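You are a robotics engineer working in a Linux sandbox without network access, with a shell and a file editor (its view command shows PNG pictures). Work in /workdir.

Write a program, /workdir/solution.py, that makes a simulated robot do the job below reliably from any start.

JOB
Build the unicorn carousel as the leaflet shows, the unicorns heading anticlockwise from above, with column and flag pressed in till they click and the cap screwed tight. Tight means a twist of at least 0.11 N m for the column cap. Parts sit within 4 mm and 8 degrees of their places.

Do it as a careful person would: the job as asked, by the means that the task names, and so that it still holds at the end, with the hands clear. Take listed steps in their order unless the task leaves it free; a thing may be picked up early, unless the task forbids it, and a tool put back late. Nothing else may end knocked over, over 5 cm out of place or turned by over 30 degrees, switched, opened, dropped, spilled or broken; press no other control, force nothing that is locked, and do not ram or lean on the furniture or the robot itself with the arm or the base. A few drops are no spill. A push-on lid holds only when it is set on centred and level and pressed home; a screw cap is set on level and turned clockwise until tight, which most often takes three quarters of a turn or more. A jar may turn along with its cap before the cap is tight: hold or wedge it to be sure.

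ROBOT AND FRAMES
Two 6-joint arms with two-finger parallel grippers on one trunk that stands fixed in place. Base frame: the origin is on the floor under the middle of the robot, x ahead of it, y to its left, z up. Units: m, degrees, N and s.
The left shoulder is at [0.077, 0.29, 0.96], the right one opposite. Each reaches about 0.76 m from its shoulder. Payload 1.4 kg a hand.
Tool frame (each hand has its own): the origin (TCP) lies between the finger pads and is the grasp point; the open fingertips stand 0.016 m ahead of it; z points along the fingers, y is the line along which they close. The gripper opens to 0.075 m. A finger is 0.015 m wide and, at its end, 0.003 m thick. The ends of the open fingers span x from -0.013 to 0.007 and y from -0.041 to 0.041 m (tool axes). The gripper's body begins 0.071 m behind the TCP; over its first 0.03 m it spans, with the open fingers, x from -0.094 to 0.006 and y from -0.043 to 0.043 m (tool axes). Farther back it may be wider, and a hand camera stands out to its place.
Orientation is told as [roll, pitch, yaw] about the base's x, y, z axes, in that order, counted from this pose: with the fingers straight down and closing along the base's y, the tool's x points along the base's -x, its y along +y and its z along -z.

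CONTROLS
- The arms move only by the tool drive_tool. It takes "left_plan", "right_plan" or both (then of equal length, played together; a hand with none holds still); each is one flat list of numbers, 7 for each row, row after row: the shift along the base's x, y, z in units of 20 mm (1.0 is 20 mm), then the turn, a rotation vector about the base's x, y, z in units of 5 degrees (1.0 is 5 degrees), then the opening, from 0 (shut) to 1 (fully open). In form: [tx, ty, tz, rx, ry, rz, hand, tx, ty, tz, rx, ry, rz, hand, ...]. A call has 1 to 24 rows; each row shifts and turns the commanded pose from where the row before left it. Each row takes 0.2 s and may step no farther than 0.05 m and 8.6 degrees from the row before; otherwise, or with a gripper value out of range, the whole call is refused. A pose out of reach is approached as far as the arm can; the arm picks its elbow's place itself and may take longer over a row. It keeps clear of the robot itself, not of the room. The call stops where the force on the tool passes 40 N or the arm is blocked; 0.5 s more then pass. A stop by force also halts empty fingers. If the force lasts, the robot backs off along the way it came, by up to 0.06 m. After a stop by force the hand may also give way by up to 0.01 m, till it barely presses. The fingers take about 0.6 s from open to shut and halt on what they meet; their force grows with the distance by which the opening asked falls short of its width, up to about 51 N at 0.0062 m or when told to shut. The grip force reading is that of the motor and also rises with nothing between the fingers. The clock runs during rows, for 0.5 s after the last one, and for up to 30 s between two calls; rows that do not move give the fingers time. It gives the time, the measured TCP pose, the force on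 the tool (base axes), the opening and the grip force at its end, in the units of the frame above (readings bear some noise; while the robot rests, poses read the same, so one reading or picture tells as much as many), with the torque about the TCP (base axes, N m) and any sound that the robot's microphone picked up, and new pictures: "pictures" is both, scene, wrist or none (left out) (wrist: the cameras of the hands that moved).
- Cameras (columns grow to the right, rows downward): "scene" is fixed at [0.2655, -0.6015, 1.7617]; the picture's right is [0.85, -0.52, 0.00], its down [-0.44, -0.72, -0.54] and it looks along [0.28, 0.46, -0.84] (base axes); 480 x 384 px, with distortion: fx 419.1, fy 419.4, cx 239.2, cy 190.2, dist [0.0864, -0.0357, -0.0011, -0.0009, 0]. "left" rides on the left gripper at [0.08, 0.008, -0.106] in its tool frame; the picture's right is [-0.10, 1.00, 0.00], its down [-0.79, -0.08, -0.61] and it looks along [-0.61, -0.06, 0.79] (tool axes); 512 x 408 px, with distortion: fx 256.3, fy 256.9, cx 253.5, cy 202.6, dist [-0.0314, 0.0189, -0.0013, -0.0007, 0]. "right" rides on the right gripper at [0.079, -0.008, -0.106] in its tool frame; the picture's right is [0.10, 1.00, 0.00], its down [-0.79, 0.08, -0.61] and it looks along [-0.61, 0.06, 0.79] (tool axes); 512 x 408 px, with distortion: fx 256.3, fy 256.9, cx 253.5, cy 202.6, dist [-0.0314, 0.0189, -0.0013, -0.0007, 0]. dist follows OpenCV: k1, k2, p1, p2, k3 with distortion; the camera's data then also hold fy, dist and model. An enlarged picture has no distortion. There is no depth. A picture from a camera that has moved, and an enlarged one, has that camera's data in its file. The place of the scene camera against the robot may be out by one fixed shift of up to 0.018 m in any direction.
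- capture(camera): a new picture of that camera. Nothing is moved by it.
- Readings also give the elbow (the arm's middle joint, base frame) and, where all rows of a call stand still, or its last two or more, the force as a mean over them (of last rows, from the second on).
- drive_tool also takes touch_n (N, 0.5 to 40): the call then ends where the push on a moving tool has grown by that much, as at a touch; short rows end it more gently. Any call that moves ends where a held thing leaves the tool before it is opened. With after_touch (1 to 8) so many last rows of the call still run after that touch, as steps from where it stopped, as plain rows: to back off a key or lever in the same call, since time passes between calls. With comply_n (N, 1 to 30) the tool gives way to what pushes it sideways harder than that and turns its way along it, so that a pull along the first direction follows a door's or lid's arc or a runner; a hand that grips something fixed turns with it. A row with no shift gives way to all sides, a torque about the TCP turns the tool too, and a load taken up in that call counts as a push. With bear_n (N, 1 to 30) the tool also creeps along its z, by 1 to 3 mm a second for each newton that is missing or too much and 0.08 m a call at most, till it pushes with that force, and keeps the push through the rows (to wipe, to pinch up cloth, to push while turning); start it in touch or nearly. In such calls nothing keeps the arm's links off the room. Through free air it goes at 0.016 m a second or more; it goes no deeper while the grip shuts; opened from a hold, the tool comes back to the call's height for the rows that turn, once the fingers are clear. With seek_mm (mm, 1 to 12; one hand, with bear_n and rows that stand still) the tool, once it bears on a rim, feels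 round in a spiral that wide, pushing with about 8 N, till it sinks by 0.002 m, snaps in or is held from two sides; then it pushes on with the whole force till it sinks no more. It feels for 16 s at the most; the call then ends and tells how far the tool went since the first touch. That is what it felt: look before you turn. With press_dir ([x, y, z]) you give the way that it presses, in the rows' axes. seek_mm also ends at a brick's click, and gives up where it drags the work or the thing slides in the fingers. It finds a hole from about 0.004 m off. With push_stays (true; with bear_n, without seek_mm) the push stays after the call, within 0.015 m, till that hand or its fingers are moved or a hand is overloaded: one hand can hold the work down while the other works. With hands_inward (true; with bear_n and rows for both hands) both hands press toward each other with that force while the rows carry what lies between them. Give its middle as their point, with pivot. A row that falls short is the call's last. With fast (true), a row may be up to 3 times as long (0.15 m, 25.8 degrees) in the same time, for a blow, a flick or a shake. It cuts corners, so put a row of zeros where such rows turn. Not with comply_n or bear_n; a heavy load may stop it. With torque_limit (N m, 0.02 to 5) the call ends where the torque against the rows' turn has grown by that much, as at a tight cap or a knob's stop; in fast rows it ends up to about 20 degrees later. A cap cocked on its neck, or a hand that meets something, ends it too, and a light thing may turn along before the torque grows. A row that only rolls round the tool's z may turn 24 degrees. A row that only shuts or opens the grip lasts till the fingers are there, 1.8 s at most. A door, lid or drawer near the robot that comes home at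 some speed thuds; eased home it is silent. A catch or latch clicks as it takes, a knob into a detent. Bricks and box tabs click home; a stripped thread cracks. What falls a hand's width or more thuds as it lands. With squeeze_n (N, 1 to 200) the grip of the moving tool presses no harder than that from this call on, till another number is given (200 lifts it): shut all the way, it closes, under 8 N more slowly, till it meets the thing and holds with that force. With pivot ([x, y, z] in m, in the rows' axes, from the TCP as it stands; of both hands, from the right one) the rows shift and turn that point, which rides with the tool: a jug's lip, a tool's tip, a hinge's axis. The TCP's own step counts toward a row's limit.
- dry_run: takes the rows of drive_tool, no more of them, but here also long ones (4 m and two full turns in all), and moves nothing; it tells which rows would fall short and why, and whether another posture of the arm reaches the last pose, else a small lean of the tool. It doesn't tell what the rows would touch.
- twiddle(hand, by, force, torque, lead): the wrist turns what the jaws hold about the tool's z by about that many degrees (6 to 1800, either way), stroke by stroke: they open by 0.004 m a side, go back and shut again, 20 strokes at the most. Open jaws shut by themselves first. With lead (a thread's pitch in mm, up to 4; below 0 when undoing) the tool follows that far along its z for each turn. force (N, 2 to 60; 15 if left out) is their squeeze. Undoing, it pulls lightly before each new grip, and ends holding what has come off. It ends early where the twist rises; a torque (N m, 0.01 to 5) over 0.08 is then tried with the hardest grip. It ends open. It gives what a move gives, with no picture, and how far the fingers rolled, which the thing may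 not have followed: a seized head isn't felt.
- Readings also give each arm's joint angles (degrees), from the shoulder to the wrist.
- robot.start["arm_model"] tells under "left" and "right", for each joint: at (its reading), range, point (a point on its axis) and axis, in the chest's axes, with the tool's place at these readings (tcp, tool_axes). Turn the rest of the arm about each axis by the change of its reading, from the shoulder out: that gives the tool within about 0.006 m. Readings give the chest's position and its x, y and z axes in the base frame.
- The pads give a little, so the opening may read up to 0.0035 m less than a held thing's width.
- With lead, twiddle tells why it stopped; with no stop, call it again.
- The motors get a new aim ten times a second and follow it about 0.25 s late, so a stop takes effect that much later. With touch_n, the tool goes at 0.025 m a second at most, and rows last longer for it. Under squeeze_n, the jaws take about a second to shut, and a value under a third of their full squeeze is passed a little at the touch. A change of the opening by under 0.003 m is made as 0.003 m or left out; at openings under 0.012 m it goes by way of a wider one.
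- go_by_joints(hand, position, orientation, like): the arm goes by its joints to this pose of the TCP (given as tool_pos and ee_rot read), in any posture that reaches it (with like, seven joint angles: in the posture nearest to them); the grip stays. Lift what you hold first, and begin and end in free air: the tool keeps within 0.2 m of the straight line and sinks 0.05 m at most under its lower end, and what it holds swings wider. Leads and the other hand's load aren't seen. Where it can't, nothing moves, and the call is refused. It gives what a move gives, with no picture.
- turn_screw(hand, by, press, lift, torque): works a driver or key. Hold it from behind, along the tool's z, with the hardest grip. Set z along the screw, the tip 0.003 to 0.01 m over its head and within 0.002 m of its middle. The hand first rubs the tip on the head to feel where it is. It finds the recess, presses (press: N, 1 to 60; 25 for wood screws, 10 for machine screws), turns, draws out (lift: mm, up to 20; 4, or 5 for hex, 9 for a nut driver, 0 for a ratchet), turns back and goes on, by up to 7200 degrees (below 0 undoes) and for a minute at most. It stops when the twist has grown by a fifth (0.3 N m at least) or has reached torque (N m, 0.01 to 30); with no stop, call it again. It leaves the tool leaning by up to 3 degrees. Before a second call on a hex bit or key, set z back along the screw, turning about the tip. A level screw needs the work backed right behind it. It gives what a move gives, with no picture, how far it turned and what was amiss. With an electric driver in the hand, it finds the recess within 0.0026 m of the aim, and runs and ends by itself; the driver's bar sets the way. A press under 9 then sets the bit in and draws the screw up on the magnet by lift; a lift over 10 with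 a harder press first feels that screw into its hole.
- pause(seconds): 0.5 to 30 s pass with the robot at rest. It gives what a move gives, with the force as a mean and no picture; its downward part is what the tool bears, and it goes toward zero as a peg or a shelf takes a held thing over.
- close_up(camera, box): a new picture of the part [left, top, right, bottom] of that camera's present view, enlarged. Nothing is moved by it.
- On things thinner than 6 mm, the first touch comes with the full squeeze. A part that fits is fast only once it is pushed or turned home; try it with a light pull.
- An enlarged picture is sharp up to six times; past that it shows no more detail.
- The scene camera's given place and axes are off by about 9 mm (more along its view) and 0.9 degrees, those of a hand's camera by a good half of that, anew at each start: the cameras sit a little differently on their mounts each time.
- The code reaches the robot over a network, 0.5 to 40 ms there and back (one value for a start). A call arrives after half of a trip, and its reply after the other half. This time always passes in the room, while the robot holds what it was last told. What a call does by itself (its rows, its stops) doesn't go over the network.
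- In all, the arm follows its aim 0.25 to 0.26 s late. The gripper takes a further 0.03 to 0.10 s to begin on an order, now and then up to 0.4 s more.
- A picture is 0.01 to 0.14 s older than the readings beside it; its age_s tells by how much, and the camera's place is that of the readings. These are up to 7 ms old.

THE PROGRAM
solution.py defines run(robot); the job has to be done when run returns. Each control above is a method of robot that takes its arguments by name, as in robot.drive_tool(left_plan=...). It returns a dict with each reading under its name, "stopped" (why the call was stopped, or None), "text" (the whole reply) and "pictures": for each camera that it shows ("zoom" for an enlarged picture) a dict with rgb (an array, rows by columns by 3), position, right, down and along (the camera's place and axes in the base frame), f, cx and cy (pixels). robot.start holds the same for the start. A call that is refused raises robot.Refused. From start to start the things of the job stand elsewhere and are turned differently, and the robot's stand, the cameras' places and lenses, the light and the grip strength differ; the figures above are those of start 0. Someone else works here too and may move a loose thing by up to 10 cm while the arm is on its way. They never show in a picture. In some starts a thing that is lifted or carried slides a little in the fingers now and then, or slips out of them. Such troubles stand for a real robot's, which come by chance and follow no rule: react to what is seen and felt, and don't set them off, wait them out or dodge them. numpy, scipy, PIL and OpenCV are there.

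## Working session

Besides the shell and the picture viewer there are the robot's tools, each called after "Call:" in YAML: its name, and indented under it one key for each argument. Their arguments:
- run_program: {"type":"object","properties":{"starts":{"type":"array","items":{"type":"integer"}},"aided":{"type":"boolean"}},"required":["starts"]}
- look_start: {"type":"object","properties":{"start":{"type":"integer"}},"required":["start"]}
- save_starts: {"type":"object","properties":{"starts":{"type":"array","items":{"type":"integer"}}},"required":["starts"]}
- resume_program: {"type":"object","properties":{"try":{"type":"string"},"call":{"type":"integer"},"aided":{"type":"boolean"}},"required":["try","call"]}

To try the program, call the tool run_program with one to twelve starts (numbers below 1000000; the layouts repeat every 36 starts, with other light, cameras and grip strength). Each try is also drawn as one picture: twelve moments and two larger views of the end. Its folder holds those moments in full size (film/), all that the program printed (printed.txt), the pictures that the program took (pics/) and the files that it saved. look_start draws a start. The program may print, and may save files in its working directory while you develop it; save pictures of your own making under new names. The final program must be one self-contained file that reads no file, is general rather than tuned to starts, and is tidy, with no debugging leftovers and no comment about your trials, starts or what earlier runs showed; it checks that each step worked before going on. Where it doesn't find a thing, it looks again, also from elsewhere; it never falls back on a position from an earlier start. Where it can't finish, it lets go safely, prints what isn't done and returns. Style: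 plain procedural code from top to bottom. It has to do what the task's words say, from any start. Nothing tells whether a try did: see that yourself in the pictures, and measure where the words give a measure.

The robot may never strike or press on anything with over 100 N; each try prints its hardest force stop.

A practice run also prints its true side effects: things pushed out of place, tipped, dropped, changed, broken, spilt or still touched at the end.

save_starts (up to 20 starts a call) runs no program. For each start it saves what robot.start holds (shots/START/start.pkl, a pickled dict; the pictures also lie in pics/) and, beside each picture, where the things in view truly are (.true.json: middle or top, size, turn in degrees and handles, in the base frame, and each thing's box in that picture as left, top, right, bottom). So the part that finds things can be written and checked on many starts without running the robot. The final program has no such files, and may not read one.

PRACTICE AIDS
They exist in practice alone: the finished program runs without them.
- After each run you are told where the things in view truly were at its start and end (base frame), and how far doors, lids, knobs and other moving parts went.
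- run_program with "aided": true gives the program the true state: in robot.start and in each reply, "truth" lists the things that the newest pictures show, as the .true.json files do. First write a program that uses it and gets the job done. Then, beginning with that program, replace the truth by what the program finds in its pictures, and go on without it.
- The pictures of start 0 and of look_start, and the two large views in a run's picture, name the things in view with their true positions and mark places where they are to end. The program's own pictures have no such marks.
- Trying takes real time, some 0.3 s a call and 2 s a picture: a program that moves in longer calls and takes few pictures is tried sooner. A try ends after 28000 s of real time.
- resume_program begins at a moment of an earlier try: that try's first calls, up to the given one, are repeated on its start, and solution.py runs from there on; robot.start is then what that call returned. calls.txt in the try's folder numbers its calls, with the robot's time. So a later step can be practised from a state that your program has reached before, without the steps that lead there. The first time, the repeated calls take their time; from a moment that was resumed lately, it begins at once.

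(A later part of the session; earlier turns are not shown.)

Call:
run_program:
  starts: [26,27,28,29,30,31]

```text
start 26: the program ran to its end; ended at 2575 s after 1326 calls; force stops 0; side effects: none; picture: runs/078_start26/film.png
truly, at the start (base frame, m): carousel base middle [0.392, -0.089, 0.763], turned -90.0 degrees; bearing disc middle [0.35, -0.669, 0.745], turned 149.0 degrees; carousel deck middle [0.466, -0.521, 0.764], turned -13.0 degrees; carousel pole middle [0.327, -0.327, 0.811], turned -90.0 degrees; long straw middle [0.3, -0.21, 0.76], turned -107.0 degrees; foam unicorn middle [0.316, 0.3, 0.779], turned 166.0 degrees; carousel pole middle [0.327, -0.377, 0.811], turned -90.0 degrees; short straw middle [0.399, -0.315, 0.758], turned 178.0 degrees; foam unicorn middle [0.304, 0.252, 0.779], turned 166.0 degrees; carousel pole middle [0.327, -0.427, 0.811], turned -90.0 degrees; long straw middle [0.314, -0.507, 0.769], turned 154.0 degrees; foam unicorn middle [0.291, 0.203, 0.779], turned 166.0 degrees; carousel pole middle [0.327, -0.477, 0.811], turned -90.0 degrees; short straw middle [0.224, -0.184, 0.749], turned -3.0 degrees; foam unicorn middle [0.279, 0.155, 0.779], turned 166.0 degrees; striped canopy middle [0.488, 0.304, 0.775], turned 34.0 degrees
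truly, at the end (base frame, m): carousel base middle [0.4, -0.093, 0.763], turned -91.0 degrees; carousel deck middle [0.4, -0.093, 0.787], turned 167.0 degrees; carousel pole middle [0.413, -0.039, 0.837], turned -178.0 degrees; long straw middle [0.413, -0.039, 0.807], turned 55.0 degrees; foam unicorn middle [0.412, -0.039, 0.843], turned 170.0 degrees; carousel pole middle [0.345, -0.08, 0.837], turned -28.0 degrees; short straw middle [0.454, -0.106, 0.797], turned 45.0 degrees; foam unicorn middle [0.456, -0.102, 0.822], turned 76.0 degrees; carousel pole middle [0.455, -0.103, 0.837], turned -149.0 degrees; long straw middle [0.387, -0.147, 0.807], turned 122.0 degrees; foam unicorn middle [0.388, -0.147, 0.843], turned -12.0 degrees; carousel pole middle [0.387, -0.147, 0.837], turned -178.0 degrees; short straw middle [0.345, -0.08, 0.796], turned -147.0 degrees; foam unicorn middle [0.345, -0.08, 0.822], turned -104.0 degrees; striped canopy middle [0.4, -0.093, 0.909], turned -78.0 degrees; roof crown middle [0.4, -0.093, 0.937], turned 140.0 degrees
At 630 s: the column is not in its place.
At 937 s: the pole does not go home.
At 1007 s: the pole does not go home.
At 1376 s: the short straw is not to be seen in the hand.
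At 1930 s: the carousel is not as it was.
The carousel is built.

start 27: the program ran to its end; ended at 2190 s after 1191 calls; force stops 0; side effects: none; picture: runs/078_start27/film.png
truly, at the start (base frame, m): carousel base middle [0.576, 0.016, 0.763], turned -99.0 degrees; bearing disc middle [0.488, -0.509, 0.745], turned -131.0 degrees; carousel deck middle [0.622, -0.439, 0.764], turned 89.0 degrees; carousel pole middle [0.477, -0.227, 0.811], turned -90.0 degrees; long straw middle [0.375, -0.238, 0.76], turned -119.0 degrees; foam unicorn middle [0.446, 0.425, 0.779], turned -180.0 degrees; carousel pole middle [0.477, -0.277, 0.811], turned -90.0 degrees; short straw middle [0.542, -0.17, 0.758], turned 133.0 degrees; foam unicorn middle [0.446, 0.375, 0.779], turned -180.0 degrees; carousel pole middle [0.477, -0.327, 0.811], turned -90.0 degrees; long straw middle [0.381, -0.019, 0.76], turned 74.0 degrees; foam unicorn middle [0.446, 0.325, 0.779], turned -180.0 degrees; carousel pole middle [0.477, -0.377, 0.811], turned -90.0 degrees; short straw middle [0.501, -0.45, 0.749], turned 50.0 degrees; foam unicorn middle [0.446, 0.275, 0.779], turned -180.0 degrees; striped canopy middle [0.614, 0.401, 0.777], turned 101.0 degrees
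truly, at the end (base frame, m): carousel base middle [0.579, 0.016, 0.763], turned -99.0 degrees; carousel deck middle [0.58, 0.016, 0.787], turned 8.0 degrees; carousel pole middle [0.635, 0.023, 0.837], turned 140.0 degrees; foam unicorn middle [0.635, 0.024, 0.843], turned 99.0 degrees; short straw middle [0.572, 0.071, 0.796], turned 58.0 degrees; foam unicorn middle [0.572, 0.071, 0.822], turned -172.0 degrees; carousel pole middle [0.587, -0.04, 0.837], turned 154.0 degrees; long straw middle [0.635, 0.023, 0.807], turned -23.0 degrees; foam unicorn middle [0.525, 0.007, 0.843], turned -80.0 degrees; short straw middle [0.587, -0.04, 0.796], turned 134.0 degrees; foam unicorn middle [0.588, -0.04, 0.822], turned 13.0 degrees; striped canopy middle [0.58, 0.015, 0.91], turned 65.0 degrees; roof crown middle [0.363, 0.262, 0.752], turned 7.0 degrees; striped column middle [0.58, 0.015, 0.87], turned 34.0 degrees; column cap middle [0.58, 0.015, 0.955], turned -100.0 degrees; roof flag middle [0.52, 0.198, 0.754], turned -128.0 degrees
At 748 s: the pole is not in its place.
At 1877 s: the column does not click in again.
At 1976 s: the column does not click in again.
At 2073 s: the column does not click in again.
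At 2169 s: the column does not click in again.
Traceback (most recent call last):
  File "solution.py", line 3556, in run
    step(*arguments)
    ~~~~^^^^^^^^^^^^
  File "solution.py", line 3501, in tighten
    raise mishap
  File "solution.py", line 3497, in tighten
    return screw_cap(attempt)
  File "solution.py", line 3059, in screw_cap
    click_again(arm, run)
    ~~~~~~~~~~~^^^^^^^^^^
  File "solution.py", line 3037, in click_again
    raise Trouble("the column does not click in again")
<run_path>.Trouble: the column does not click in again
Stopped, because the column does not click in again. Not done: screwing the cap tight, checking the unicorns' headings, the crown, the flag, checking the headings again.

start 28: the program ran to its end; ended at 2075 s after 1098 calls; force stops 0; side effects: none; picture: runs/078_start28/film.png
truly, at the start (base frame, m): carousel base middle [0.467, 0.059, 0.763], turned -126.0 degrees; bearing disc middle [0.267, 0.098, 0.745], turned 179.0 degrees; carousel deck middle [0.553, -0.294, 0.764], turned 163.0 degrees; carousel pole middle [0.352, -0.225, 0.811], turned -82.0 degrees; long straw middle [0.404, -0.164, 0.769], turned 139.0 degrees; foam unicorn middle [0.379, 0.459, 0.779], turned 179.0 degrees; carousel pole middle [0.359, -0.275, 0.811], turned -82.0 degrees; short straw middle [0.519, -0.07, 0.749], turned 101.0 degrees; foam unicorn middle [0.378, 0.409, 0.779], turned 179.0 degrees; carousel pole middle [0.366, -0.324, 0.811], turned -82.0 degrees; long straw middle [0.257, 0.045, 0.76], turned -22.0 degrees; foam unicorn middle [0.378, 0.359, 0.779], turned 179.0 degrees; carousel pole middle [0.373, -0.374, 0.811], turned -82.0 degrees; short straw middle [0.33, -0.18, 0.758], turned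 127.0 degrees; foam unicorn middle [0.377, 0.309, 0.779], turned 179.0 degrees; striped canopy middle [0.598, 0.432, 0.775], turned -180.0 degrees
truly, at the end (base frame, m): carousel base middle [0.468, 0.058, 0.763], turned -127.0 degrees; bearing disc middle [0.468, 0.059, 0.767], turned -107.0 degrees; carousel deck middle [0.468, 0.059, 0.787], turned 1.0 degrees; carousel pole middle [0.412, 0.058, 0.837], turned 47.0 degrees; long straw middle [0.467, 0.114, 0.807], turned -27.0 degrees; foam unicorn middle [0.466, 0.114, 0.843], turned -178.0 degrees; carousel pole middle [0.524, 0.06, 0.837], turned 150.0 degrees; short straw middle [0.524, 0.059, 0.796], turned -100.0 degrees; foam unicorn middle [0.524, 0.06, 0.822], turned 92.0 degrees; carousel pole middle [0.468, 0.003, 0.837], turned 140.0 degrees; long straw middle [0.469, 0.003, 0.807], turned 174.0 degrees; foam unicorn middle [0.469, 0.003, 0.843], turned 1.0 degrees; carousel pole middle [0.467, 0.115, 0.837], turned 67.0 degrees; short straw middle [0.412, 0.058, 0.796], turned -85.0 degrees; foam unicorn middle [0.412, 0.057, 0.822], turned -87.0 degrees; striped canopy middle [0.468, 0.059, 0.909], turned 118.0 degrees
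The carousel is built.

start 29: the program ran to its end; ended at 1979 s after 1052 calls; force stops 0; side effects: none; picture: runs/078_start29/film.png
truly, at the start (base frame, m): carousel base middle [0.42, 0.037, 0.763], turned -81.0 degrees; bearing disc middle [0.299, -0.474, 0.751], turned -158.0 degrees; carousel deck middle [0.531, -0.456, 0.764], turned 166.0 degrees; carousel pole middle [0.38, -0.259, 0.811], turned -93.0 degrees; long straw middle [0.378, -0.11, 0.76], turned 49.0 degrees; foam unicorn middle [0.345, 0.413, 0.779], turned -174.0 degrees; carousel pole middle [0.377, -0.309, 0.811], turned -93.0 degrees; short straw middle [0.322, -0.013, 0.749], turned -7.0 degrees; foam unicorn middle [0.35, 0.363, 0.779], turned -174.0 degrees; carousel pole middle [0.375, -0.359, 0.811], turned -93.0 degrees; long straw middle [0.508, -0.268, 0.769], turned 126.0 degrees; foam unicorn middle [0.355, 0.313, 0.779], turned -174.0 degrees; carousel pole middle [0.372, -0.409, 0.811], turned -93.0 degrees; short straw middle [0.5, -0.096, 0.749], turned 54.0 degrees; foam unicorn middle [0.36, 0.264, 0.779], turned -174.0 degrees; striped canopy middle [0.578, 0.381, 0.777], turned -167.0 degrees
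truly, at the end (base frame, m): carousel base middle [0.43, 0.039, 0.763], turned -81.0 degrees; carousel deck middle [0.43, 0.039, 0.787], turned 20.0 degrees; carousel pole middle [0.483, 0.057, 0.837], turned 129.0 degrees; long straw middle [0.412, 0.092, 0.807], turned -60.0 degrees; foam unicorn middle [0.411, 0.091, 0.843], turned -158.0 degrees; short straw middle [0.483, 0.058, 0.796], turned -140.0 degrees; foam unicorn middle [0.482, 0.058, 0.822], turned 110.0 degrees; carousel pole middle [0.449, -0.014, 0.837], turned 161.0 degrees; long straw middle [0.449, -0.014, 0.807], turned 54.0 degrees; foam unicorn middle [0.45, -0.013, 0.843], turned 22.0 degrees; carousel pole middle [0.377, 0.02, 0.837], turned 168.0 degrees; short straw middle [0.378, 0.021, 0.796], turned -61.0 degrees; foam unicorn middle [0.378, 0.02, 0.822], turned -70.0 degrees; striped canopy middle [0.43, 0.039, 0.909], turned 131.0 degrees; roof crown middle [0.43, 0.039, 0.937], turned 106.0 degrees; striped column middle [0.43, 0.039, 0.869], turned 119.0 degrees
At 1422 s: the cap is not where it was.
The carousel is built.

start 30: the program ran to its end; ended at 2071 s after 965 calls; force stops 0; side effects: none; picture: runs/078_start30/film.png
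truly, at the start (base frame, m): carousel base middle [0.566, -0.007, 0.763], turned -87.0 degrees; bearing disc middle [0.448, -0.466, 0.751], turned -3.0 degrees; carousel deck middle [0.603, -0.44, 0.764], turned -180.0 degrees; carousel pole middle [0.466, -0.244, 0.811], turned -90.0 degrees; long straw middle [0.529, -0.232, 0.769], turned 153.0 degrees; foam unicorn middle [0.471, 0.44, 0.779], turned 175.0 degrees; carousel pole middle [0.466, -0.294, 0.811], turned -90.0 degrees; short straw middle [0.584, -0.103, 0.749], turned -168.0 degrees; foam unicorn middle [0.467, 0.39, 0.779], turned 175.0 degrees; long straw middle [0.363, -0.314, 0.76], turned 92.0 degrees; foam unicorn middle [0.462, 0.341, 0.779], turned 175.0 degrees; carousel pole middle [0.465, -0.394, 0.811], turned -90.0 degrees; short straw middle [0.385, -0.085, 0.749], turned -7.0 degrees; foam unicorn middle [0.458, 0.291, 0.779], turned 175.0 degrees; striped canopy middle [0.666, 0.413, 0.776], turned 166.0 degrees; roof crown middle [0.608, 0.243, 0.761], turned 22.0 degrees
truly, at the end (base frame, m): carousel base middle [0.566, -0.006, 0.763], turned -87.0 degrees; carousel deck middle [0.567, -0.007, 0.787], turned 152.0 degrees; carousel pole middle [0.517, 0.019, 0.837], turned -89.0 degrees; long straw middle [0.54, -0.056, 0.807], turned -161.0 degrees; foam unicorn middle [0.471, 0.44, 0.779], turned 175.0 degrees; carousel pole middle [0.541, -0.057, 0.837], turned -57.0 degrees; short straw middle [0.466, -0.309, 0.754], turned 64.0 degrees; foam unicorn middle [0.467, 0.39, 0.779], turned 175.0 degrees; carousel pole middle [0.594, 0.041, 0.837], turned -60.0 degrees; long straw middle [0.363, -0.314, 0.76], turned 92.0 degrees; foam unicorn middle [0.462, 0.341, 0.779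], turned 175.0 degrees; carousel pole middle [0.616, -0.033, 0.837], turned -63.0 degrees; short straw middle [0.517, 0.019, 0.796], turned 8.0 degrees; foam unicorn middle [0.458, 0.291, 0.779], turned 175.0 degrees; striped canopy middle [0.666, 0.413, 0.776], turned 166.0 degrees; roof crown middle [0.608, 0.243, 0.761], turned 22.0 degrees
At 1021 s: the hand is not holding the short straw properly.
At 1072 s: the hand is not holding the short straw properly.
At 1209 s: the short straw is not to be found.
At 1394 s: the short straw is not to be found.
At 1506 s: the short straw is not to be found.
At 1620 s: the short straw is not to be found.
At 1765 s: the short straw is not to be found.
At 1930 s: the short straw is not to be found.
At 2066 s: the short straw is not to be found.
Traceback (most recent call last):
  File "solution.py", line 3556, in run
    step(*arguments)
    ~~~~^^^^^^^^^^^^
  File "solution.py", line 3512, in thread_on_poles
    install([job_for(kinds[k % 2], pole) for k, pole in enumerate(poles)])
    ~~~~~~~^^^^^^^^^^^^^^^^^^^^^^^^^^^^^^^^^^^^^^^^^^^^^^^^^^^^^^^^^^^^^^^
  File "solution.py", line 3465, in install
    raise mishap
  File "solution.py", line 3449, in install
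    on_carrier, mishap = recover(job, thing, attempt % 3 != 1), None
                         ~~~~~~~^^^^^^^^^^^^^^^^^^^^^^^^^^^^^^
  File "solution.py", line 3430, in recover
    locate(thing)
    ~~~~~~^^^^^^^
  File "solution.py", line 1653, in locate
    raise Trouble(f"the {thing['kind']} is not to be found")
<run_path>.Trouble: the short straw is not to be found
Stopped, because the short straw is not to be found. Not done: the straws, the unicorns, the canopy, the cap, screwing the cap tight, checking the unicorns' headings, the crown, the flag, checking the headings again.

start 31: the program ran to its end; ended at 1839 s after 976 calls; force stops 0; side effects: none; picture: runs/078_start31/film.png
truly, at the start (base frame, m): carousel base middle [0.528, 0.044, 0.763], turned -76.0 degrees; bearing disc middle [0.324, -0.226, 0.745], turned 139.0 degrees; carousel deck middle [0.539, -0.347, 0.764], turned 98.0 degrees; carousel pole middle [0.427, -0.177, 0.811], turned -90.0 degrees; long straw middle [0.547, -0.237, 0.769], turned 178.0 degrees; foam unicorn middle [0.352, 0.454, 0.779], turned -177.0 degrees; carousel pole middle [0.427, -0.227, 0.811], turned -90.0 degrees; short straw middle [0.335, 0.095, 0.749], turned -67.0 degrees; foam unicorn middle [0.355, 0.404, 0.779], turned -177.0 degrees; carousel pole middle [0.427, -0.277, 0.811], turned -90.0 degrees; long straw middle [0.582, -0.242, 0.769], turned 56.0 degrees; foam unicorn middle [0.358, 0.354, 0.779], turned -177.0 degrees; carousel pole middle [0.427, -0.327, 0.811], turned -90.0 degrees; short straw middle [0.396, -0.103, 0.749], turned -98.0 degrees; foam unicorn middle [0.361, 0.304, 0.779], turned -177.0 degrees; striped canopy middle [0.499, 0.408, 0.777], turned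 -87.0 degrees
truly, at the end (base frame, m): carousel base middle [0.528, 0.043, 0.763], turned -76.0 degrees; bearing disc middle [0.528, 0.042, 0.767], turned -165.0 degrees; carousel deck middle [0.527, 0.043, 0.787], turned -42.0 degrees; carousel pole middle [0.565, 0.084, 0.837], turned -164.0 degrees; long straw middle [0.486, 0.08, 0.807], turned 27.0 degrees; foam unicorn middle [0.485, 0.079, 0.843], turned -131.0 degrees; carousel pole middle [0.569, 0.005, 0.837], turned 116.0 degrees; short straw middle [0.49, 0.001, 0.796], turned 67.0 degrees; foam unicorn middle [0.564, 0.085, 0.822], turned 138.0 degrees; carousel pole middle [0.486, 0.08, 0.837], turned -158.0 degrees; long straw middle [0.569, 0.005, 0.807], turned -90.0 degrees; foam unicorn middle [0.57, 0.006, 0.843], turned 49.0 degrees; carousel pole middle [0.49, 0.001, 0.837], turned 109.0 degrees; short straw middle [0.565, 0.084, 0.796], turned 148.0 degrees; foam unicorn middle [0.49, 0.001, 0.822], turned -42.0 degrees; striped canopy middle [0.527, 0.043, 0.909], turned -115.0 degrees
At 1788 s: there is no clear way for the right arm.
At 1801 s: there is no clear way for the right arm.
At 1818 s: there is no clear way for the right arm.
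Traceback (most recent call last):
  File "solution.py", line 3182, in check_headings
    view_unicorns()
    ~~~~~~~~~~~~~^^
  File "solution.py", line 3094, in view_unicorns
    park(other(arm))
    ~~~~^^^^^^^^^^^^
  File "solution.py", line 1281, in park
    travel(arm, rest)
    ~~~~~~^^^^^^^^^^^
  File "solution.py", line 895, in travel
    raise NoWay(f"there is no clear way for the {arm['side']} arm")
<run_path>.NoWay: there is no clear way for the right arm

During handling of the above exception, another exception occurred:

Traceback (most recent call last):
  File "solution.py", line 3556, in run
    step(*arguments)
    ~~~~^^^^^^^^^^^^
  File "solution.py", line 3189, in check_headings
    free_hands()
    ~~~~~~~~~~^^
  File "solution.py", line 3387, in free_hands
    draw_back(arm, WORLD["things"])
    ~~~~~~~~~^^^^^^^^^^^^^^^^^^^^^^
  File "solution.py", line 2134, in draw_back
    return glide(arm, away)
  File "solution.py", line 383, in glide
    follow(arm, line(arm, tool_now(arm), goal)[1:], pace, learn)
    ~~~~~~^^^^^^^^^^^^^^^^^^^^^^^^^^^^^^^^^^^^^^^^^^^^^^^^^^^^^^
  File "solution.py", line 366, in follow
    drive(arm, [command_for(arm, row, way) for row, way in zip(rows, ways)])
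    ~~~~~^^^^^^^^^^^^^^^^^^^^^^^^^^^^^^^^^^^^^^^^^^^^^^^^^^^^^^^^^^^^^^^^^^^
  File "solution.py", line 298, in drive
    raise Trouble(f"the {arm['side']} arm fell short")
<run_path>.Trouble: the right arm fell short
Stopped, because the right arm fell short. Not done: checking the unicorns' headings, the crown, the flag, checking the headings again.
The left arm stays where it is: the left arm fell short.
The right arm stays where it is: the left arm fell short.
```

```bash
cd /workdir; ./lg 078_start31 "settled|axle|poles |aim |look |gap " 200 | tail -42; ./lg 078_start27 "settled|axle|poles |aim |look |gap " 200 | sed -n '/PUT cap/,$p' | head -90
```

```text
[799|1492] screwing left 3.2 25 70.0
[804|1505] sight right 0.83 0.84 [238] [137] [-0.4  1.3 -2.5][-0.04  0.13  0.03] [ 0.3  0.3 31.1]
[804|1505] pinch [ 34.6  -4.8 -24.6][ 0.07 -0.05 -0.13] 26.4
[815|1527] sight left 0.79 0.57 [81] [158] [ 1.5 -0.2 -0. ][-0.08  0.28  0.  ] [-0.1  0.2 64. ]
[815|1527] cap at 155.3
[841|1563] twists 3:98 6:97 9:99 12:75 15:85 18:87 21:140 24:134 42.9
[844|1573] sight left 0.80 0.64 [83] [152] [ 1.4 -0.7  0.1][0.03 0.44 0.  ] [-0.5 -0.1 64. ]
[844|1573] cap at 155.3
[856|1597] twists 3:43 6:12 9:11 12:29 15:43 18:29 21:11 24:48 31.5
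[860|1608] sight right 0.84 0.78 [168] [124] [ 1.4 -1.2 -0.4][-0.12  0.04  0.  ] [ 0.   0.1 31.6]
[860|1608] pinch [ 0.5 -2.8 -1. ][-0.5  -0.15  0.18] 15.9
[868|1621] sight left 0.74 0.54 [92] [159] [1.  0.3 0.2][0.3  0.51 0.  ] [-0.3 -0.  63.2]
[868|1621] cap at 154.5
[879|1643] twists 3:26 6:19 9:14 12:30 15:-16 18:12 21:-24 24:-14 31.5
[883|1654] sight right 0.82 0.77 [207] [123] [-0.1  0.2 -0.5][0.1  0.26 0.  ] [ 0.1 -0.  31.7]
[883|1654] pinch [ 0.3 -1.4 -1.3][-0.59  0.2  -0.  ] 15.9
[884|1654] sight left 0.80 0.62 [83] [157] [ 1.  -0.3  0.2][0.17 0.45 0.  ] [-0.1  0.2 61.9]
[884|1654] cap at 153.2
[896|1678] twists 3:28 6:25 9:-4 12:-16 15:44 18:32 21:32 24:-34 31.2
[900|1689] sight right 0.84 0.71 [198] [124] [ 0.1 -0.2 -0.4][ 0.02  0.17 -0.03] [ 0.1  0.  31.5]
[900|1689] pinch [ 0.4 -1.6 -1.2][-0.6   0.23 -0.01] 15.9
[901|1689] sight left 0.84 0.57 [86] [158] [ 0.7 -0.5  0.1][0.34 0.36 0.  ] [ 0.1  0.4 61. ]
[901|1689] cap at 152.3
[916|1715] twists 3:4 6:19 9:30 12:13 15:-2 18:-0 21:18 24:22 31.2
[920|1726] sight right 0.82 0.78 [196] [124] [ 0.4  0.1 -0.5][ 0.08  0.17 -0.02] [ 0.1 -0.1 31.5]
[920|1726] pinch [ 0.7 -1.7 -1.3][-0.65  0.25 -0.03] 15.9
[921|1726] sight left 0.82 0.61 [90] [160] [ 0.2 -0.7  0.1][0.23 0.35 0.  ] [-0.4 -0.1 59.7]
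[921|1726] cap at 151.0
[931|1746] twists 3:17 6:9 9:10 12:20 15:4 18:16 21:-7 24:-34 31.5
[935|1757] sight right 0.80 0.77 [202] [122] [-0.3 -0.7 -0.8][-0.03  0.05  0.01] [ 0.1 -0.1 31.4]
[935|1757] pinch [ 0.7 -1.9 -1. ][-0.47  0.16 -0.03] 15.9
[936|1757] sight left 0.76 0.61 [90] [164] [0.2 0.2 0.4][ 0.11  0.21 -0.  ] [-0.2 -0.  58.5]
[936|1757] cap at 149.8
[954|1780] twists 3:29 6:138 7:156 8:173 31.2
[959|1788] saved s11
[959|1788] MISHAP there is no clear way for the right arm
[961|1801] MISHAP there is no clear way for the right arm
[965|1818] MISHAP there is no clear way for the right arm
[969|1833] EVENT right ['right hand out of reach, approached as far as the arm can: row 1 (row 1: the arm would meet the other arm; short by 0.004 m and 0.0 degrees)']
[971|1836] EVENT left ['left hand out of reach, approached as far as the arm can: row 2 (row 2: the arm would meet the other arm; short by 0.007 m and 0.0 degrees)']
[973|1838] EVENT left ['left hand out of reach, approached as far as the arm can: row 2 (row 2: the arm would meet the other arm; short by 0.008 m and 0.0 degrees)']
[973|1839] saved end
[880|1578] PUT cap real 1215 MB 681
[880|1578] plan cap right 1.7
[884|1588] take cap right share 0.82 colours 0.95 [-0.1 -1.8 -0.1][ 0.08 -0.31  0.  ]
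[889|1598]   width 31.8 7.6 [-0.2 -0.7  0.4][ 0.17  0.64 -0.63]
[893|1612] watch seen 1.00 0.95 across 0.98 [-96.7 231.4  57.8]
[893|1612] right [30.83 39.77 64.64 29.01 -0.7   0.92]
[903|1625] plunge -0.3 [0.   0.   0.02 0.41 0.   0.  ] [-2.2  -1.9   0.4  -0.01  0.01 -0.03]
[905|1625] engage [-0.22  0.98  0.13] aimed [0.  0.4] landed [-0.9  0.3]
[906|1627] plunge 0.1 [ 0.    0.    0.    0.01 -0.    0.  ] [-4.8  -3.7   0.1   0.01 -0.03  0.  ]
[908|1627] engage [-0.67  1.56  0.01] aimed [0.  0.4] landed [-1.7  0.3]
[919|1642] plunge -0.1 [0.   0.04 0.06 0.09 0.   0.  ] [-0.2  -0.8   0.2   0.02 -0.02  0.  ]
[921|1642] engage [0.48 0.08 1.01] aimed [0.6 0.3] landed [0.2 0.4]
[922|1644] plunge 0.1 [0.   0.03 0.03 0.12 0.   0.  ] [-2.3  -2.    0.5   0.01 -0.03 -0.02]
[924|1644] engage [0.16 0.38 1.  ] aimed [0.6 0.3] landed [-0.2  0.3]
[931|1651] plunge -3.1 [ 0.    0.11  0.59 -0.52  0.    0.  ] [-0.3   0.4   2.3  -0.02  0.07 -0.03]
[933|1651] engage [ 0.1   0.21 -2.08] aimed [0.2 0.3] landed [-0.1  0.2]
[934|1653] plunge -3.7 [ 0.    0.14  0.08 -0.13 -0.    0.  ] [-1.7  -1.5   1.   -0.08  0.08 -0.01]
[936|1653] engage [-0.08 -1.26 -3.88] aimed [0.2 0.3] landed [ 1.  -0.8]
[937|1655] lower 0 0.3 [ 1.5 -0.3  0.3][ 0.08  0.09 -0.06] [ 7.4   4.4   1.9  -0.02  0.07  0.02]
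[939|1655] seat 0 [-0.38 -0.23 -0.34]
[943|1659] ON share 0.87 colours 0.97 of 0.97 [-0.3  0.4 -0.2][ 0.02 -0.13 -0.14]
[943|1659] saved w17
[943|1659] saved s10
[943|1659] screwing left 3.7 19 70.0
[948|1674] sight right 0.82 0.76 [245] [167] [ 0.9 -0.2 -1.5][-0.14 -0.08  0.  ] [-0.2  0.3 31.7]
[948|1674] pinch [39.  -4.1 -6.4][-0.13  0.07  0.25] 26.7
[956|1689] sight left 0.76 0.60 [95] [158] [-1.1 -0.4 -0. ][ 0.09  0.03 -0.  ] [ 0.   0.1 63.9]
[956|1689] cap at 155.2
[977|1720] twists 3:111 6:74 9:87 12:111 15:115 18:134 43.5
[980|1726] sight left 0.81 0.58 [92] [157] [-1.  -1.   0.3][0.49 0.07 0.  ] [-0.1  0.4 64.3]
[980|1726] cap at 155.6
[988|1742] twists 3:16 6:20 9:-48 12:10 15:11 18:-1 31.5
[992|1750] sight right 0.82 0.81 [202] [125] [ 1.6 -0.9  0.4][-0.02  0.2   0.  ] [ 0.1 -0.2 31.7]
[992|1750] pinch [ 0.2 -1.5 -1.5][-0.16 -0.22  0.38] 15.9
[993|1750] sight left 0.78 0.65 [94] [156] [-1.1 -0.7  0.2][ 0.06 -0.05  0.  ] [ 0.2  0.4 63.8]
[993|1750] cap at 155.1
[999|1762] EVENT left ['heard: pop']
[1003|1770] twists 3:13 6:38 9:8 12:34 15:15 18:-32 31.5
[1004|1772] EVENT left ['heard: snap']
[1007|1778] sight right 0.86 0.77 [216] [124] [ 0.1 -0.6  0.4][0.2  0.22 0.  ] [ 0.1 -0.2 31.7]
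[1007|1778] pinch [ 0.2 -1.5 -1.6][-0.45 -0.1   0.55] 15.9
[1008|1778] sight left 0.79 0.62 [91] [156] [-0.8 -1.3 -0. ][0.12 0.09 0.  ] [-0.1  0.4 62.8]
[1008|1778] cap at 154.1
[1011|1784] EVENT left ['heard: pop']
[1016|1794] twists 3:10 6:36 9:20 12:29 15:-3 18:-0 31.5
[1017|1796] EVENT left ['heard: snap']
[1020|1802] sight right 0.88 0.81 [214] [124] [ 0.1 -0.2  0.3][0.18 0.18 0.  ] [ 0.1 -0.3 31.8]
[1020|1802] pinch [ 0.4 -1.2 -1.5][-0.39 -0.16  0.57] 15.9
[1021|1802] sight left 0.76 0.66 [91] [154] [-0.5 -1.2  0. ][ 0.37 -0.01  0.  ] [-0.5 -0.2 62.3]
[1021|1802] cap at 153.6
[1024|1808] EVENT left ['heard: pop']
[1029|1818] twists 3:43 6:18 9:13 12:-11 15:-6 18:41 31.5
[1033|1826] sight right 0.84 0.79 [215] [125] [ 0.3 -0.1  0.5][0.13 0.21 0.  ] [ 0.1 -0.2 31.8]
[1033|1826] pinch [ 0.5 -0.9 -1.5][-0.33 -0.18  0.59] 15.9
[1034|1826] sight left 0.80 0.57 [92] [150] [-1.1 -1.   0.8][ 0.41  0.29 -0.  ] [-0.2  0.1 61.3]
[1034|1826] cap at 152.6
[1040|1843] press 19 [-0.09  8.24  5.58 10.33 -5.49  0.01] False [ 0.1   0.9  -0.6  -0.08 -0.12  0.01]
[1045|1854] press 21 [-0.1   9.09  6.12 11.29 -6.25  0.04] False [-0.4  -1.2   1.9  -0.15 -0.14  0.01]
[1049|1864] press 24 [-0.12 10.44  7.05 12.9  -7.17 -0.  ] False [ 2.   -1.6  -0.2  -0.07 -0.14  0.01]
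[1054|1875] press 27 [-0.13 11.68  7.86 14.17 -8.55  0.1 ] False [ 0.3  -0.2  -0.6  -0.05 -0.19  0.03]
[1055|1877] MISHAP the column does not click in again
[1065|1900] screwing right 6.0 19 70.0
[1069|1912] sight left 0.85 0.84 [199] [138] [-0.2 -0.4 -1.8][ 0.01  0.32 -0.01] [ 0.1  0.3 31.3]
[1069|1912] pinch [34.4  7.3 -8.1][-0.93 -0.55  0.25] 28.5
[1079|1932] sight right 0.86 0.69 [90] [162] [ 4.  -3.9  1.8][0.17 0.87 0.  ] [-0.4 -0.4 61.1]
[1079|1932] cap at 152.4
[1083|1941] press 19 [ 0.12  8.22  5.56 10.49  6.   -0.04] False [ 0.1   0.4   0.    0.14 -0.06 -0.03]
[1088|1952] press 21 [ 0.13  9.08  6.15 11.73  6.4   0.07] False [-1.8   0.4  -1.1   0.1  -0.04 -0.04]
[1093|1964] press 24 [ 0.15 10.37  6.99 13.11  7.75 -0.07] False [-1.3   0.9   0.7   0.09 -0.11 -0.02]
[1098|1975] press 27 [ 0.17 11.67  7.88 14.75  8.77  0.03] False [ 0.5   1.7  -1.9   0.18 -0.05  0.02]
[1099|1976] MISHAP the column does not click in again
[1109|1999] screwing right 5.7 19 70.0
[1113|2010] sight left 0.85 0.85 [199] [127] [-0.4 -0.8 -1.3][-0.11  0.27 -0.05] [ 0.1 -0.3 31.4]
[1113|2010] pinch [ 36.4   4.4 -13.3][ 0.04  0.23 -0.01] 27.0
[1122|2029] sight right 0.82 0.69 [91] [167] [ 2.2 -1.7  1.9][-0.07 -0.27 -0.  ] [ 0.1 -0.5 61.3]
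[1122|2029] cap at 152.6
[1127|2040] press 19 [ 0.12  8.22  5.55 10.48  5.98 -0.04] False [-1.   -0.4   0.6   0.04 -0.12 -0.03]
[1131|2049] press 21 [ 0.13  9.06  6.11 11.49  6.73 -0.06] False [ 1.8  -0.5   0.2   0.14 -0.12  0.  ]
[1136|2060] press 24 [ 0.15 10.36  7.01 13.33  7.37 -0.02] False [-0.4   1.2  -0.2   0.13 -0.11 -0.07]
[1141|2072] press 27 [ 0.17 11.65  7.89 15.14  8.01 -0.09] False [-0.3   0.3  -0.1   0.15 -0.14 -0.03]
[1142|2073] MISHAP the column does not click in again
[1152|2096]   spin found 2 [  33.   33.    9. -250.]
[1152|2096] screwing right 11.3 19 70.0
[1156|2108] sight left 0.84 0.87 [222] [162] [-0.2  0.1 -1.2][ 0.2   0.17 -0.01] [ 0.3  0.  31.5]
[1156|2108] pinch [38.9 10.5 -6.8][-0.29 -0.33  0.03] 27.3
[1164|2124] sight right 0.76 0.65 [98] [163] [-1.5 -4.4  2.2][ 0.32 -0.74 -0.  ] [-0.2 -0.4 61.4]
[1164|2124] cap at 152.7
[1170|2137] press 19 [ 0.12  8.16  5.52 10.4   6.09 -0.05] False [ 3.9   2.    0.2   0.08 -0.04  0.04]
[1175|2148] press 21 [ 0.13  9.01  6.08 11.22  7.15 -0.13] False [-0.5   0.7   0.5   0.11 -0.16  0.  ]
[1179|2158] press 24 [ 0.15 10.3   6.94 12.75  8.31 -0.13] False [-0.4   0.2  -0.6   0.13 -0.13 -0.03]
```

```bash
cd /workdir; cat src/85_turning.py src/87_headings.py
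```

```text
# ------------------------------------------------------------------------ turning about the axis

STEP = 5 * DEG
LEAD = 3.2 * MM / (2 * np.pi)                 # the cap's way down for each radian
TWIST, ENOUGH = 0.165, 0.14                   # N m aimed at and accepted; 0.11 is asked
FELT = 0.05                                   # N m that stand out from the readings' noise


def arcs(arm, point, opening, obstacles, wanted):
    """The best run of tool poses, STEP apart and anticlockwise, in which the fingertips grip an
    upright axis at a point; gives its cost, too."""
    headings = bearing(point - arm["root"][:3, 3]) + np.arange(-30, 31) * STEP
    best = (np.inf, None)
    for tilt in np.arange(0, 71, 10) * DEG:
        tools = (shift(*point) @ hand_pose(headings, np.full(len(headings), tilt))
                 @ shift(-3 * MM, 0, -7 * MM))
        joints = solve_joints(arm["root"], tools)
        costs = awkwardness(joints)
        good = np.isfinite(costs)
        costs[good] += crowding(arm, joints[good], opening, obstacles)
        for length in range(3, min(int(abs(wanted) / STEP) + 2, 37)):
            runs = np.lib.stride_tricks.sliding_window_view(costs, length + 1).max(1)
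            cost = runs.min() + 0.6 * np.ceil(abs(wanted) / STEP / length - 0.01)
            if cost < best[0]:
                best = (cost, tools[runs.argmin():][:length + 1])
    return best


def stroke(arm, tools):
    """Turn what stands between the jaws along a run of tool poses; gives by how much."""
    set_jaws(arm, 0)
    if not 0.02 < arm["width"] < 0.035:
        raise Trouble("the hand is not holding the column's top")
    start = tool_now(arm)
    follow(arm, solve_joints(arm["root"], tools[1:]), 0.011, learn=False)
    angle = difference(tool_now(arm), start)[5]
    say("stroke", arm["side"], dg(angle), mm(arm["width"]), md(difference(tool_now(arm), tools[-1])))  #D
    return angle


def spin_deck(angle):
    """Turn the deck, with all that is on it, by the column's neck or by the cap on that."""
    column, capped = things_of("column")[0], things_of("cap")[0]["placed"]
    neck, opening = carry(column["pose"], (158 if capped else 146) * MM * UP), 0.043
    options = [(*arcs(arm, neck, opening, WORLD["things"], angle), arm) for arm in WORLD["arms"]]
    _, tools, arm = min(options, key=lambda option: option[0])
    if tools is None:
        raise Trouble("the deck cannot be turned")
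    tools = tools[::int(np.sign(angle))]
    park(other(arm))
    approach(arm, tools[0], opening, 8)
    glide(arm, tools[0])
    while True:
        run = tools[:round(abs(angle) / STEP) + 1]
        settle(arm, run[0], np.zeros(3), ROUGH, 2)
        turned = stroke(arm, run)
        spin_model(turned)
        angle -= turned
        set_jaws(arm, opening)
        if abs(angle) < 2 * STEP:
            break
        follow(arm, solve_joints(arm["root"], run[::-1][1:]), 0.02)
    draw_back(arm, WORLD["things"])


def rim_grips(arm):
    """Tool poses in which the fingertips pinch the deck's rim from above and below; best first."""
    around, skew, dip = RANDOM.uniform((0, -25, 10), (360, 25, 25), (4000, 3)).T * DEG
    tools = (things_of("deck")[0]["pose"] @ turn(Z, around) @ shift(75 * MM, 0, 7.5 * MM)
             @ turn(Z, np.pi + skew) @ turn(Y, np.pi / 2 + dip)
             @ turn(Z, RANDOM.choice([-90, 90], len(dip)) * DEG)
             @ shift(-1.5 * MM, 0, (7.5 * np.sin(dip) - 9) * MM))
    joints = solve_joints(arm["root"], tools)
    costs = awkwardness(joints) + 2 * dip + abs(skew)
    good = cheapest(costs, 600)
    costs = costs[good] + crowding(arm, joints[good], 0.028, WORLD["things"])
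    return [(costs[i], tools[good[i]]) for i in cheapest(costs, 12)]


def plan_screwing(point, chance):
    """The arm that is to turn the cap, its strokes, and the pose in which the other one holds.

    Chance has a say in the choice, so that a plan that has failed is not simply repeated.
    """
    best = (np.inf, None, None, None)
    for holder, bias in zip(WORLD["arms"], RANDOM.uniform(0, chance, 2)):
        for cost, tool in rim_grips(holder):
            busy = arm_things(holder, solve_joints(holder["root"], tool))
            more, tools = arcs(other(holder), point, 0.044, WORLD["things"] + [
                {**one, "kind": "arm"} for one in busy], 2 * np.pi)
            cost += more + bias + RANDOM.uniform(0, chance)
            if cost < best[0] and way_out(holder, tool, 0.028, WORLD["things"]) is not None:
                best = (cost, other(holder), tools, tool)
    if best[1] is None:
        raise Trouble("the cap cannot be reached for screwing")
    say("screwing", best[1]["side"], f"{best[0]:.1f}", len(best[2]), dg(np.arccos(-best[2][0, 2, 2])))  #D
    return best[1:]


def moment_about(arm, point, count):
    """The mean of some readings of the moment about the upright through a point of the tool."""
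    wrenches = [arm["wrench"]]
    for _ in range(count - 1):
        take_readings(WORLD["robot"].pause(seconds=0.5))
        _DBG["calls"] += 1  #D
        wrenches.append(arm["wrench"])
    wrench = np.mean(wrenches, 0)
    return wrench[5] - np.cross(tool_now(arm)[:3, :3] @ point, wrench[:3])[2]


def sight(arm, part, neighbour):
    """Fit two parts of the carousel in this hand's picture alone, so in its arm's own frame."""
    pictures, relative = [snap(arm, middle_of(part), 0.09)], inv(part["pose"]) @ neighbour["pose"]
    looked(pictures, arm, part, neighbour, 0)  #D
    beliefs = [near(part, 3, 0.7), near(neighbour, (0.5, 0.5, 1.5), 0.7, relative, part)]
    fit(pictures, [([part], 8 * MM)], beliefs)
    fit(pictures, [([part, neighbour], 0)], beliefs)
    say("sight", arm["side"], f"{share_of([part]):.2f} {share_of([neighbour]):.2f}", part["points"], neighbour["points"], md(difference(part["pose"], beliefs[0][2])), mm((inv(neighbour["pose"]) @ part["pose"])[:3, 3]))  #D
    if share_of([part]) < 0.45:
        raise Trouble(f"the {part['kind']} is not where it was")


def pinch_rim(arm, hold):
    """Pinch the deck's rim, anew if it has crept away; hold is counted from the deck's middle."""
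    base, deck = carousel()[0], things_of("deck")[0]
    sight(arm, deck, base)
    tool = shift(*deck["pose"][:3, 3]) @ hold
    base["pose"] = base["home"] = shift(*base["pose"][:2, 3], TABLE)
    ride()
    error = difference(tool @ shift(z=12 * MM), tool_now(arm) @ shift(z=12 * MM))
    say("pinch", md(error), mm(arm["width"]))  #D
    if arm["opening"] or norm(error[:2]) > 2.5 * MM:
        set_jaws(arm, 0.028)
        glide(arm, tool)
        settle(arm, tool, 12 * MM * UP, gauge_for((1, 1, 0.6), 2), 4)
        set_jaws(arm, 0)
    if not 0.01 < arm["width"] < 0.02:
        raise Trouble("the hand is not holding the deck's rim")


def find_cap(arm):
    """Where this hand is to take the cap; also notes how far down that has been screwed."""
    canopy, cap = things_of("canopy")[0], things_of("cap")[0]
    sight(arm, cap, canopy)
    point = carry(cap["pose"], 9.5 * MM * UP)
    height = carry(canopy["seat"] @ inv(canopy["pose"]), cap["pose"][:3, 3])[2]
    cap["seat"][2, 3] = np.clip(height, 149 * MM, 156 * MM)
    ride()
    say("cap at", mm(height))  #D
    return point


def screw_stroke(arm, tools, point, force, idle=(), wary=False):
    """Turn along a run of tool poses, pressing on a point, till the twist is up or stays high.

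    Gives rows of the step's number, the moment read and the twist. The joints' friction shows in
    the moments, so what such rows of idle strokes tell is taken off. It turns three steps at a
    time while no twist is felt.
    """
    path = solve_joints(arm["root"], shift(z=-np.arange(len(tools)) * STEP * LEAD) @ tools)
    ways, axis = ways_along(path), carry(inv(tools[0]), point)
    step, readings, strain = 0, [], [0.0] if wary else []
    while step < len(ways) and len(strain) < 8 and sum(strain[-1:]) < TWIST:
        rows = []
        for k in range(step, min(step + (1 if strain else 3), len(ways))):
            give = give_for(arm, path[k + 1], axis, -force * min(k / 2 + 0.5, 1) * UP,
                            -sum(strain[-1:]) * UP)
            rows += [command_for(arm, joints, ways[k]) + give
                     for joints in (path[k:k + 2].mean(0), path[k + 1])]
        drive(arm, rows)
        step, friction = k + 1, np.inf
        if idle:
            steps, moments, _ = np.transpose(idle)
            friction = np.average(moments, weights=np.exp(-((steps - step) / 3) ** 2))
        doubtful = strain or moment_about(arm, axis, 1) - friction > FELT
        moment = moment_about(arm, axis, 5 if doubtful else 1 if idle else 3)
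        readings.append((step, moment, moment - friction))
        strain = strain + [moment - friction] if moment - friction > FELT else []
    drive(arm, [command_for(arm, path[step], np.zeros(6)) + give * part for part in (0.6, 0.3, 0)])
    say("twists", *[f"{k}:{1000 * (t if idle else m):.0f}" for k, m, t in readings], mm(arm["width"]))  #D
    return readings


def shut_on_cap(arm):
    set_jaws(arm, 0)
    if abs(arm["width"] / MM - HOLDS["cap"][0]) > 4:
        raise Trouble("the hand is not holding the cap properly")


def click_again(arm, tools):
    """Press the column, which has popped out of its catch, back in by the cap."""
    joints = solve_joints(arm["root"], tools)
    give = give_for(arm, joints, np.zeros(3), -20 * UP)
    best = np.argmin(norm(give, axis=1) / (10 * DEG) + awkwardness(joints + 0.7 * give))
    follow(arm, joints[:best + 1], 0.025)
    for force in FITS["column"].forces:
        settle(arm, tools[best], np.zeros(3), ROUGH, 2)
        shut_on_cap(arm)
        press(arm, 7 * MM * UP, force)
        set_jaws(arm, 0.044)
        if WORLD["clicked"]:
            return follow(arm, joints[best::-1], 0.025)
    raise Trouble("the column does not click in again")


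def screw_cap(attempt):
    """Hold the deck by its rim and turn the cap till it takes enough twist."""
    deck, cap = things_of("deck")[0], things_of("cap")[0]
    planned = carry(cap["pose"], 6 * MM * UP)
    arm, tools, hold = plan_screwing(planned, 3 * attempt)
    holder, tools = other(arm), shift(*-planned) @ tools[::-1]
    park(arm)
    approach(holder, hold, 0.028, 7)
    hold = shift(*-deck["pose"][:3, 3]) @ hold
    pinch_rim(holder, hold)
    above = shift(*carry(cap["pose"], 12 * MM * UP)) @ tools[0]
    approach(arm, above, 0.044, 30)
    glide(arm, above)
    idle, force, turned, twist = [], 3.5, 0, 0
    while force < 7 and turned < 1200 * DEG:
        point = find_cap(arm)
        run = shift(*point) @ tools
        if not WORLD["clicked"]:
            set_jaws(holder, 0.028)
            click_again(arm, run)
            pinch_rim(holder, hold)
            continue
        settle(arm, run[0], np.zeros(3), ROUGH, 2)
        if not idle:
            idle = screw_stroke(arm, run, point, 0)
            follow(arm, solve_joints(arm["root"], run[::-1]), 0.025)
            continue
        shut_on_cap(arm)
        readings = screw_stroke(arm, run, point, force, idle, twist > FELT)
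        set_jaws(arm, 0.044)
        steps, _, twist = readings[-1]
        turned += steps * STEP
        cap["seat"][2, 3] -= steps * STEP * LEAD
        if twist > ENOUGH and WORLD["clicked"]:
            break
        force += 1.5 * (steps < len(run) - 1)
        idle += readings if twist < FELT else []
        follow(arm, solve_joints(arm["root"], run[steps::-1]), 0.025)
        pinch_rim(holder, hold)
    ride()
    let_go(arm, cap)
    set_jaws(holder, 0.028)
    draw_back(holder, WORLD["things"])
    if twist < ENOUGH or cap["seat"][2, 3] > 153 * MM or not WORLD["clicked"]:
        raise Trouble("the cap does not get tight")
# ---------------------------------------------------------------------- the unicorns' headings

def view_unicorns():
    """Look under the canopy with both hands and find how far each unicorn is turned on its pole."""
    unicorns, centre = things_of(*UNICORNS), carry(carousel()[0]["pose"], 0.085 * UP)
    points, pictures = np.vstack([carry(one["pose"], COAT * MM) for one in unicorns]), []
    for arm in WORLD["arms"]:
        park(other(arm))
        postures = viewpoints(arm, centre, 0.09, (0.22, 0.4), (0, 22))
        pictures += [snap(arm, centre, 0.1)
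                     for _ in tour(arm, postures, points, things_of("column", "canopy"), 2, 0.3)]
    looked(pictures, arm, None, None, 90)  #D
    for span in (90, 6):
        study(pictures, None, None, span)
    for unicorn in unicorns:
        find_heading(pictures, unicorn)


def find_heading(pictures, unicorn):
    """Fit a unicorn from each of the headings at which its outline lies best on the edges."""
    place, scores = unicorn["carrier"]["pose"] @ shift(*unicorn["seat"][:3, 3]), []
    poses = place @ turn(Z, np.arange(-64, 65, 4) * DEG)
    for unicorn["pose"] in poses:
        edges = []
        for picture in pictures:
            _, spots, normals = drawn(picture, unicorn)
            x, y = np.round(spots).astype(int).T + SLIDE
            edges.extend(edge_maps(picture)[directions(normals), y, x])
        scores.append(sum(edges) / (len(edges) + 20))
    share = refine(unicorn, pictures, poses[np.argsort(scores)[-3:]], 1.5 * MM, (0.7, (2, 2, 5)))
    say("heading", unicorn["kind"], f"share {share:.2f}", unicorn["points"], md(difference(unicorn["pose"], place)))  #D
    if share > 0.5:
        yaw = bearing((inv(place) @ unicorn["pose"])[:3, 0])
        unicorn["seat"] = shift(*unicorn["seat"][:3, 3]) @ turn(Z, yaw)
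    ride()


def plan_nudge(unicorn, count=3000):
    """A cost, an arm and a pose in the frame of the unicorn's pole, in which the shut fingertips
    have pushed its head or its tail, whichever stands out, back in line."""
    yaw, fingers = bearing(unicorn["seat"][:3, 0]), hand_balls(0.0)[:2 * len(FINGER)]
    skew, dip, roll = RANDOM.uniform((-35, 0, -112), (35, 35, 112), (count, 3)).T * DEG
    holds = (shift(-np.sign(yaw) * 17 * MM * np.cos(yaw), 0, unicorn["seat"][2, 3] + 24 * MM)
             @ hand_pose(np.pi / 2 + skew, np.pi / 2 - dip) @ turn(Z, roll) @ shift(z=-14 * MM))
    holds[:, 1, 3] -= (carry(holds, fingers[:, :3])[..., 1] + fingers[:, 3]).max(1) + 5.6 * MM
    tools, best = unicorn["carrier"]["pose"] @ holds, (np.inf, None, None)
    for arm in WORLD["arms"]:
        joints = solve_joints(arm["root"], tools)
        costs = awkwardness(joints) + abs(skew)
        good = cheapest(costs + RANDOM.uniform(0, 1, count), 500)
        others = all_but(unicorn, unicorn["carrier"])
        costs = costs[good] + crowding(arm, joints[good], 0.0, others)
        for i in cheapest(costs, 5):
            if costs[i] < best[0] and way_out(arm, tools[good[i]], 0, WORLD["things"]) is not None:
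                best = (costs[i], arm, holds[good[i]])
    return best


def nudge(unicorn, arm, hold):
    pole = unicorn["carrier"]
    park(other(arm))
    approach(arm, pole["pose"] @ hold, 0.0, 10)
    before = unicorn["pose"]
    share = refine(unicorn, [snap(arm, middle_of(unicorn), 0.07)], [before], 5 * MM, (2.5, 1.5))
    say("nudge", arm["side"], f"share {share:.2f}", md(difference(unicorn["pose"], before)))  #D
    tool = shift(*(unicorn["pose"] - before)[:3, 3] * (share > 0.45)) @ pole["pose"] @ hold
    glide(arm, tool, 0.005)
    settle(arm, tool, 14 * MM * UP, gauge_for(0.8, 3), 2)
    say("  nudged", md(difference(tool_now(arm), tool)), arm["wrench"])  #D
    draw_back(arm, WORLD["things"])
    set_jaws(arm, 0.04)


def line_up(unicorn):
    """Nudge a unicorn back in line or, while the cap is free, spin it to where that can be done."""
    options = []
    for spin in [0] if things_of("crown")[0]["placed"] else np.arange(-150, 181, 30) * DEG:
        spin_model(spin)
        cost, arm, hold = plan_nudge(unicorn)
        options.append((cost + 2 * (abs(spin) > DEG) + abs(spin) / np.pi, spin, arm, hold))
        spin_model(-spin)
    cost, spin, arm, hold = min(options, key=lambda option: option[0])
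    say("line up", unicorn["kind"], f"{cost:.1f}", dg(spin), np.array([one[0] for one in options]))  #D
    if arm is None:
        raise Trouble("a unicorn that has turned is out of reach")
    if abs(spin) > DEG:
        spin_deck(spin)
    else:
        nudge(unicorn, arm, hold)


def check_headings():
    """The unicorns sit loosely, so the work on the carousel may have turned some of them."""
    for _ in range(8):
        try:
            view_unicorns()
            unicorn = min(things_of(*UNICORNS), key=lambda one: one["seat"][0, 0])
            if unicorn["seat"][0, 0] > np.cos(5 * DEG):
                return
            line_up(unicorn)
        except Trouble as trouble:
            report(trouble)
            free_hands()
    if things_of("flag")[0]["placed"]:
        raise Trouble("a unicorn stays out of line")
```

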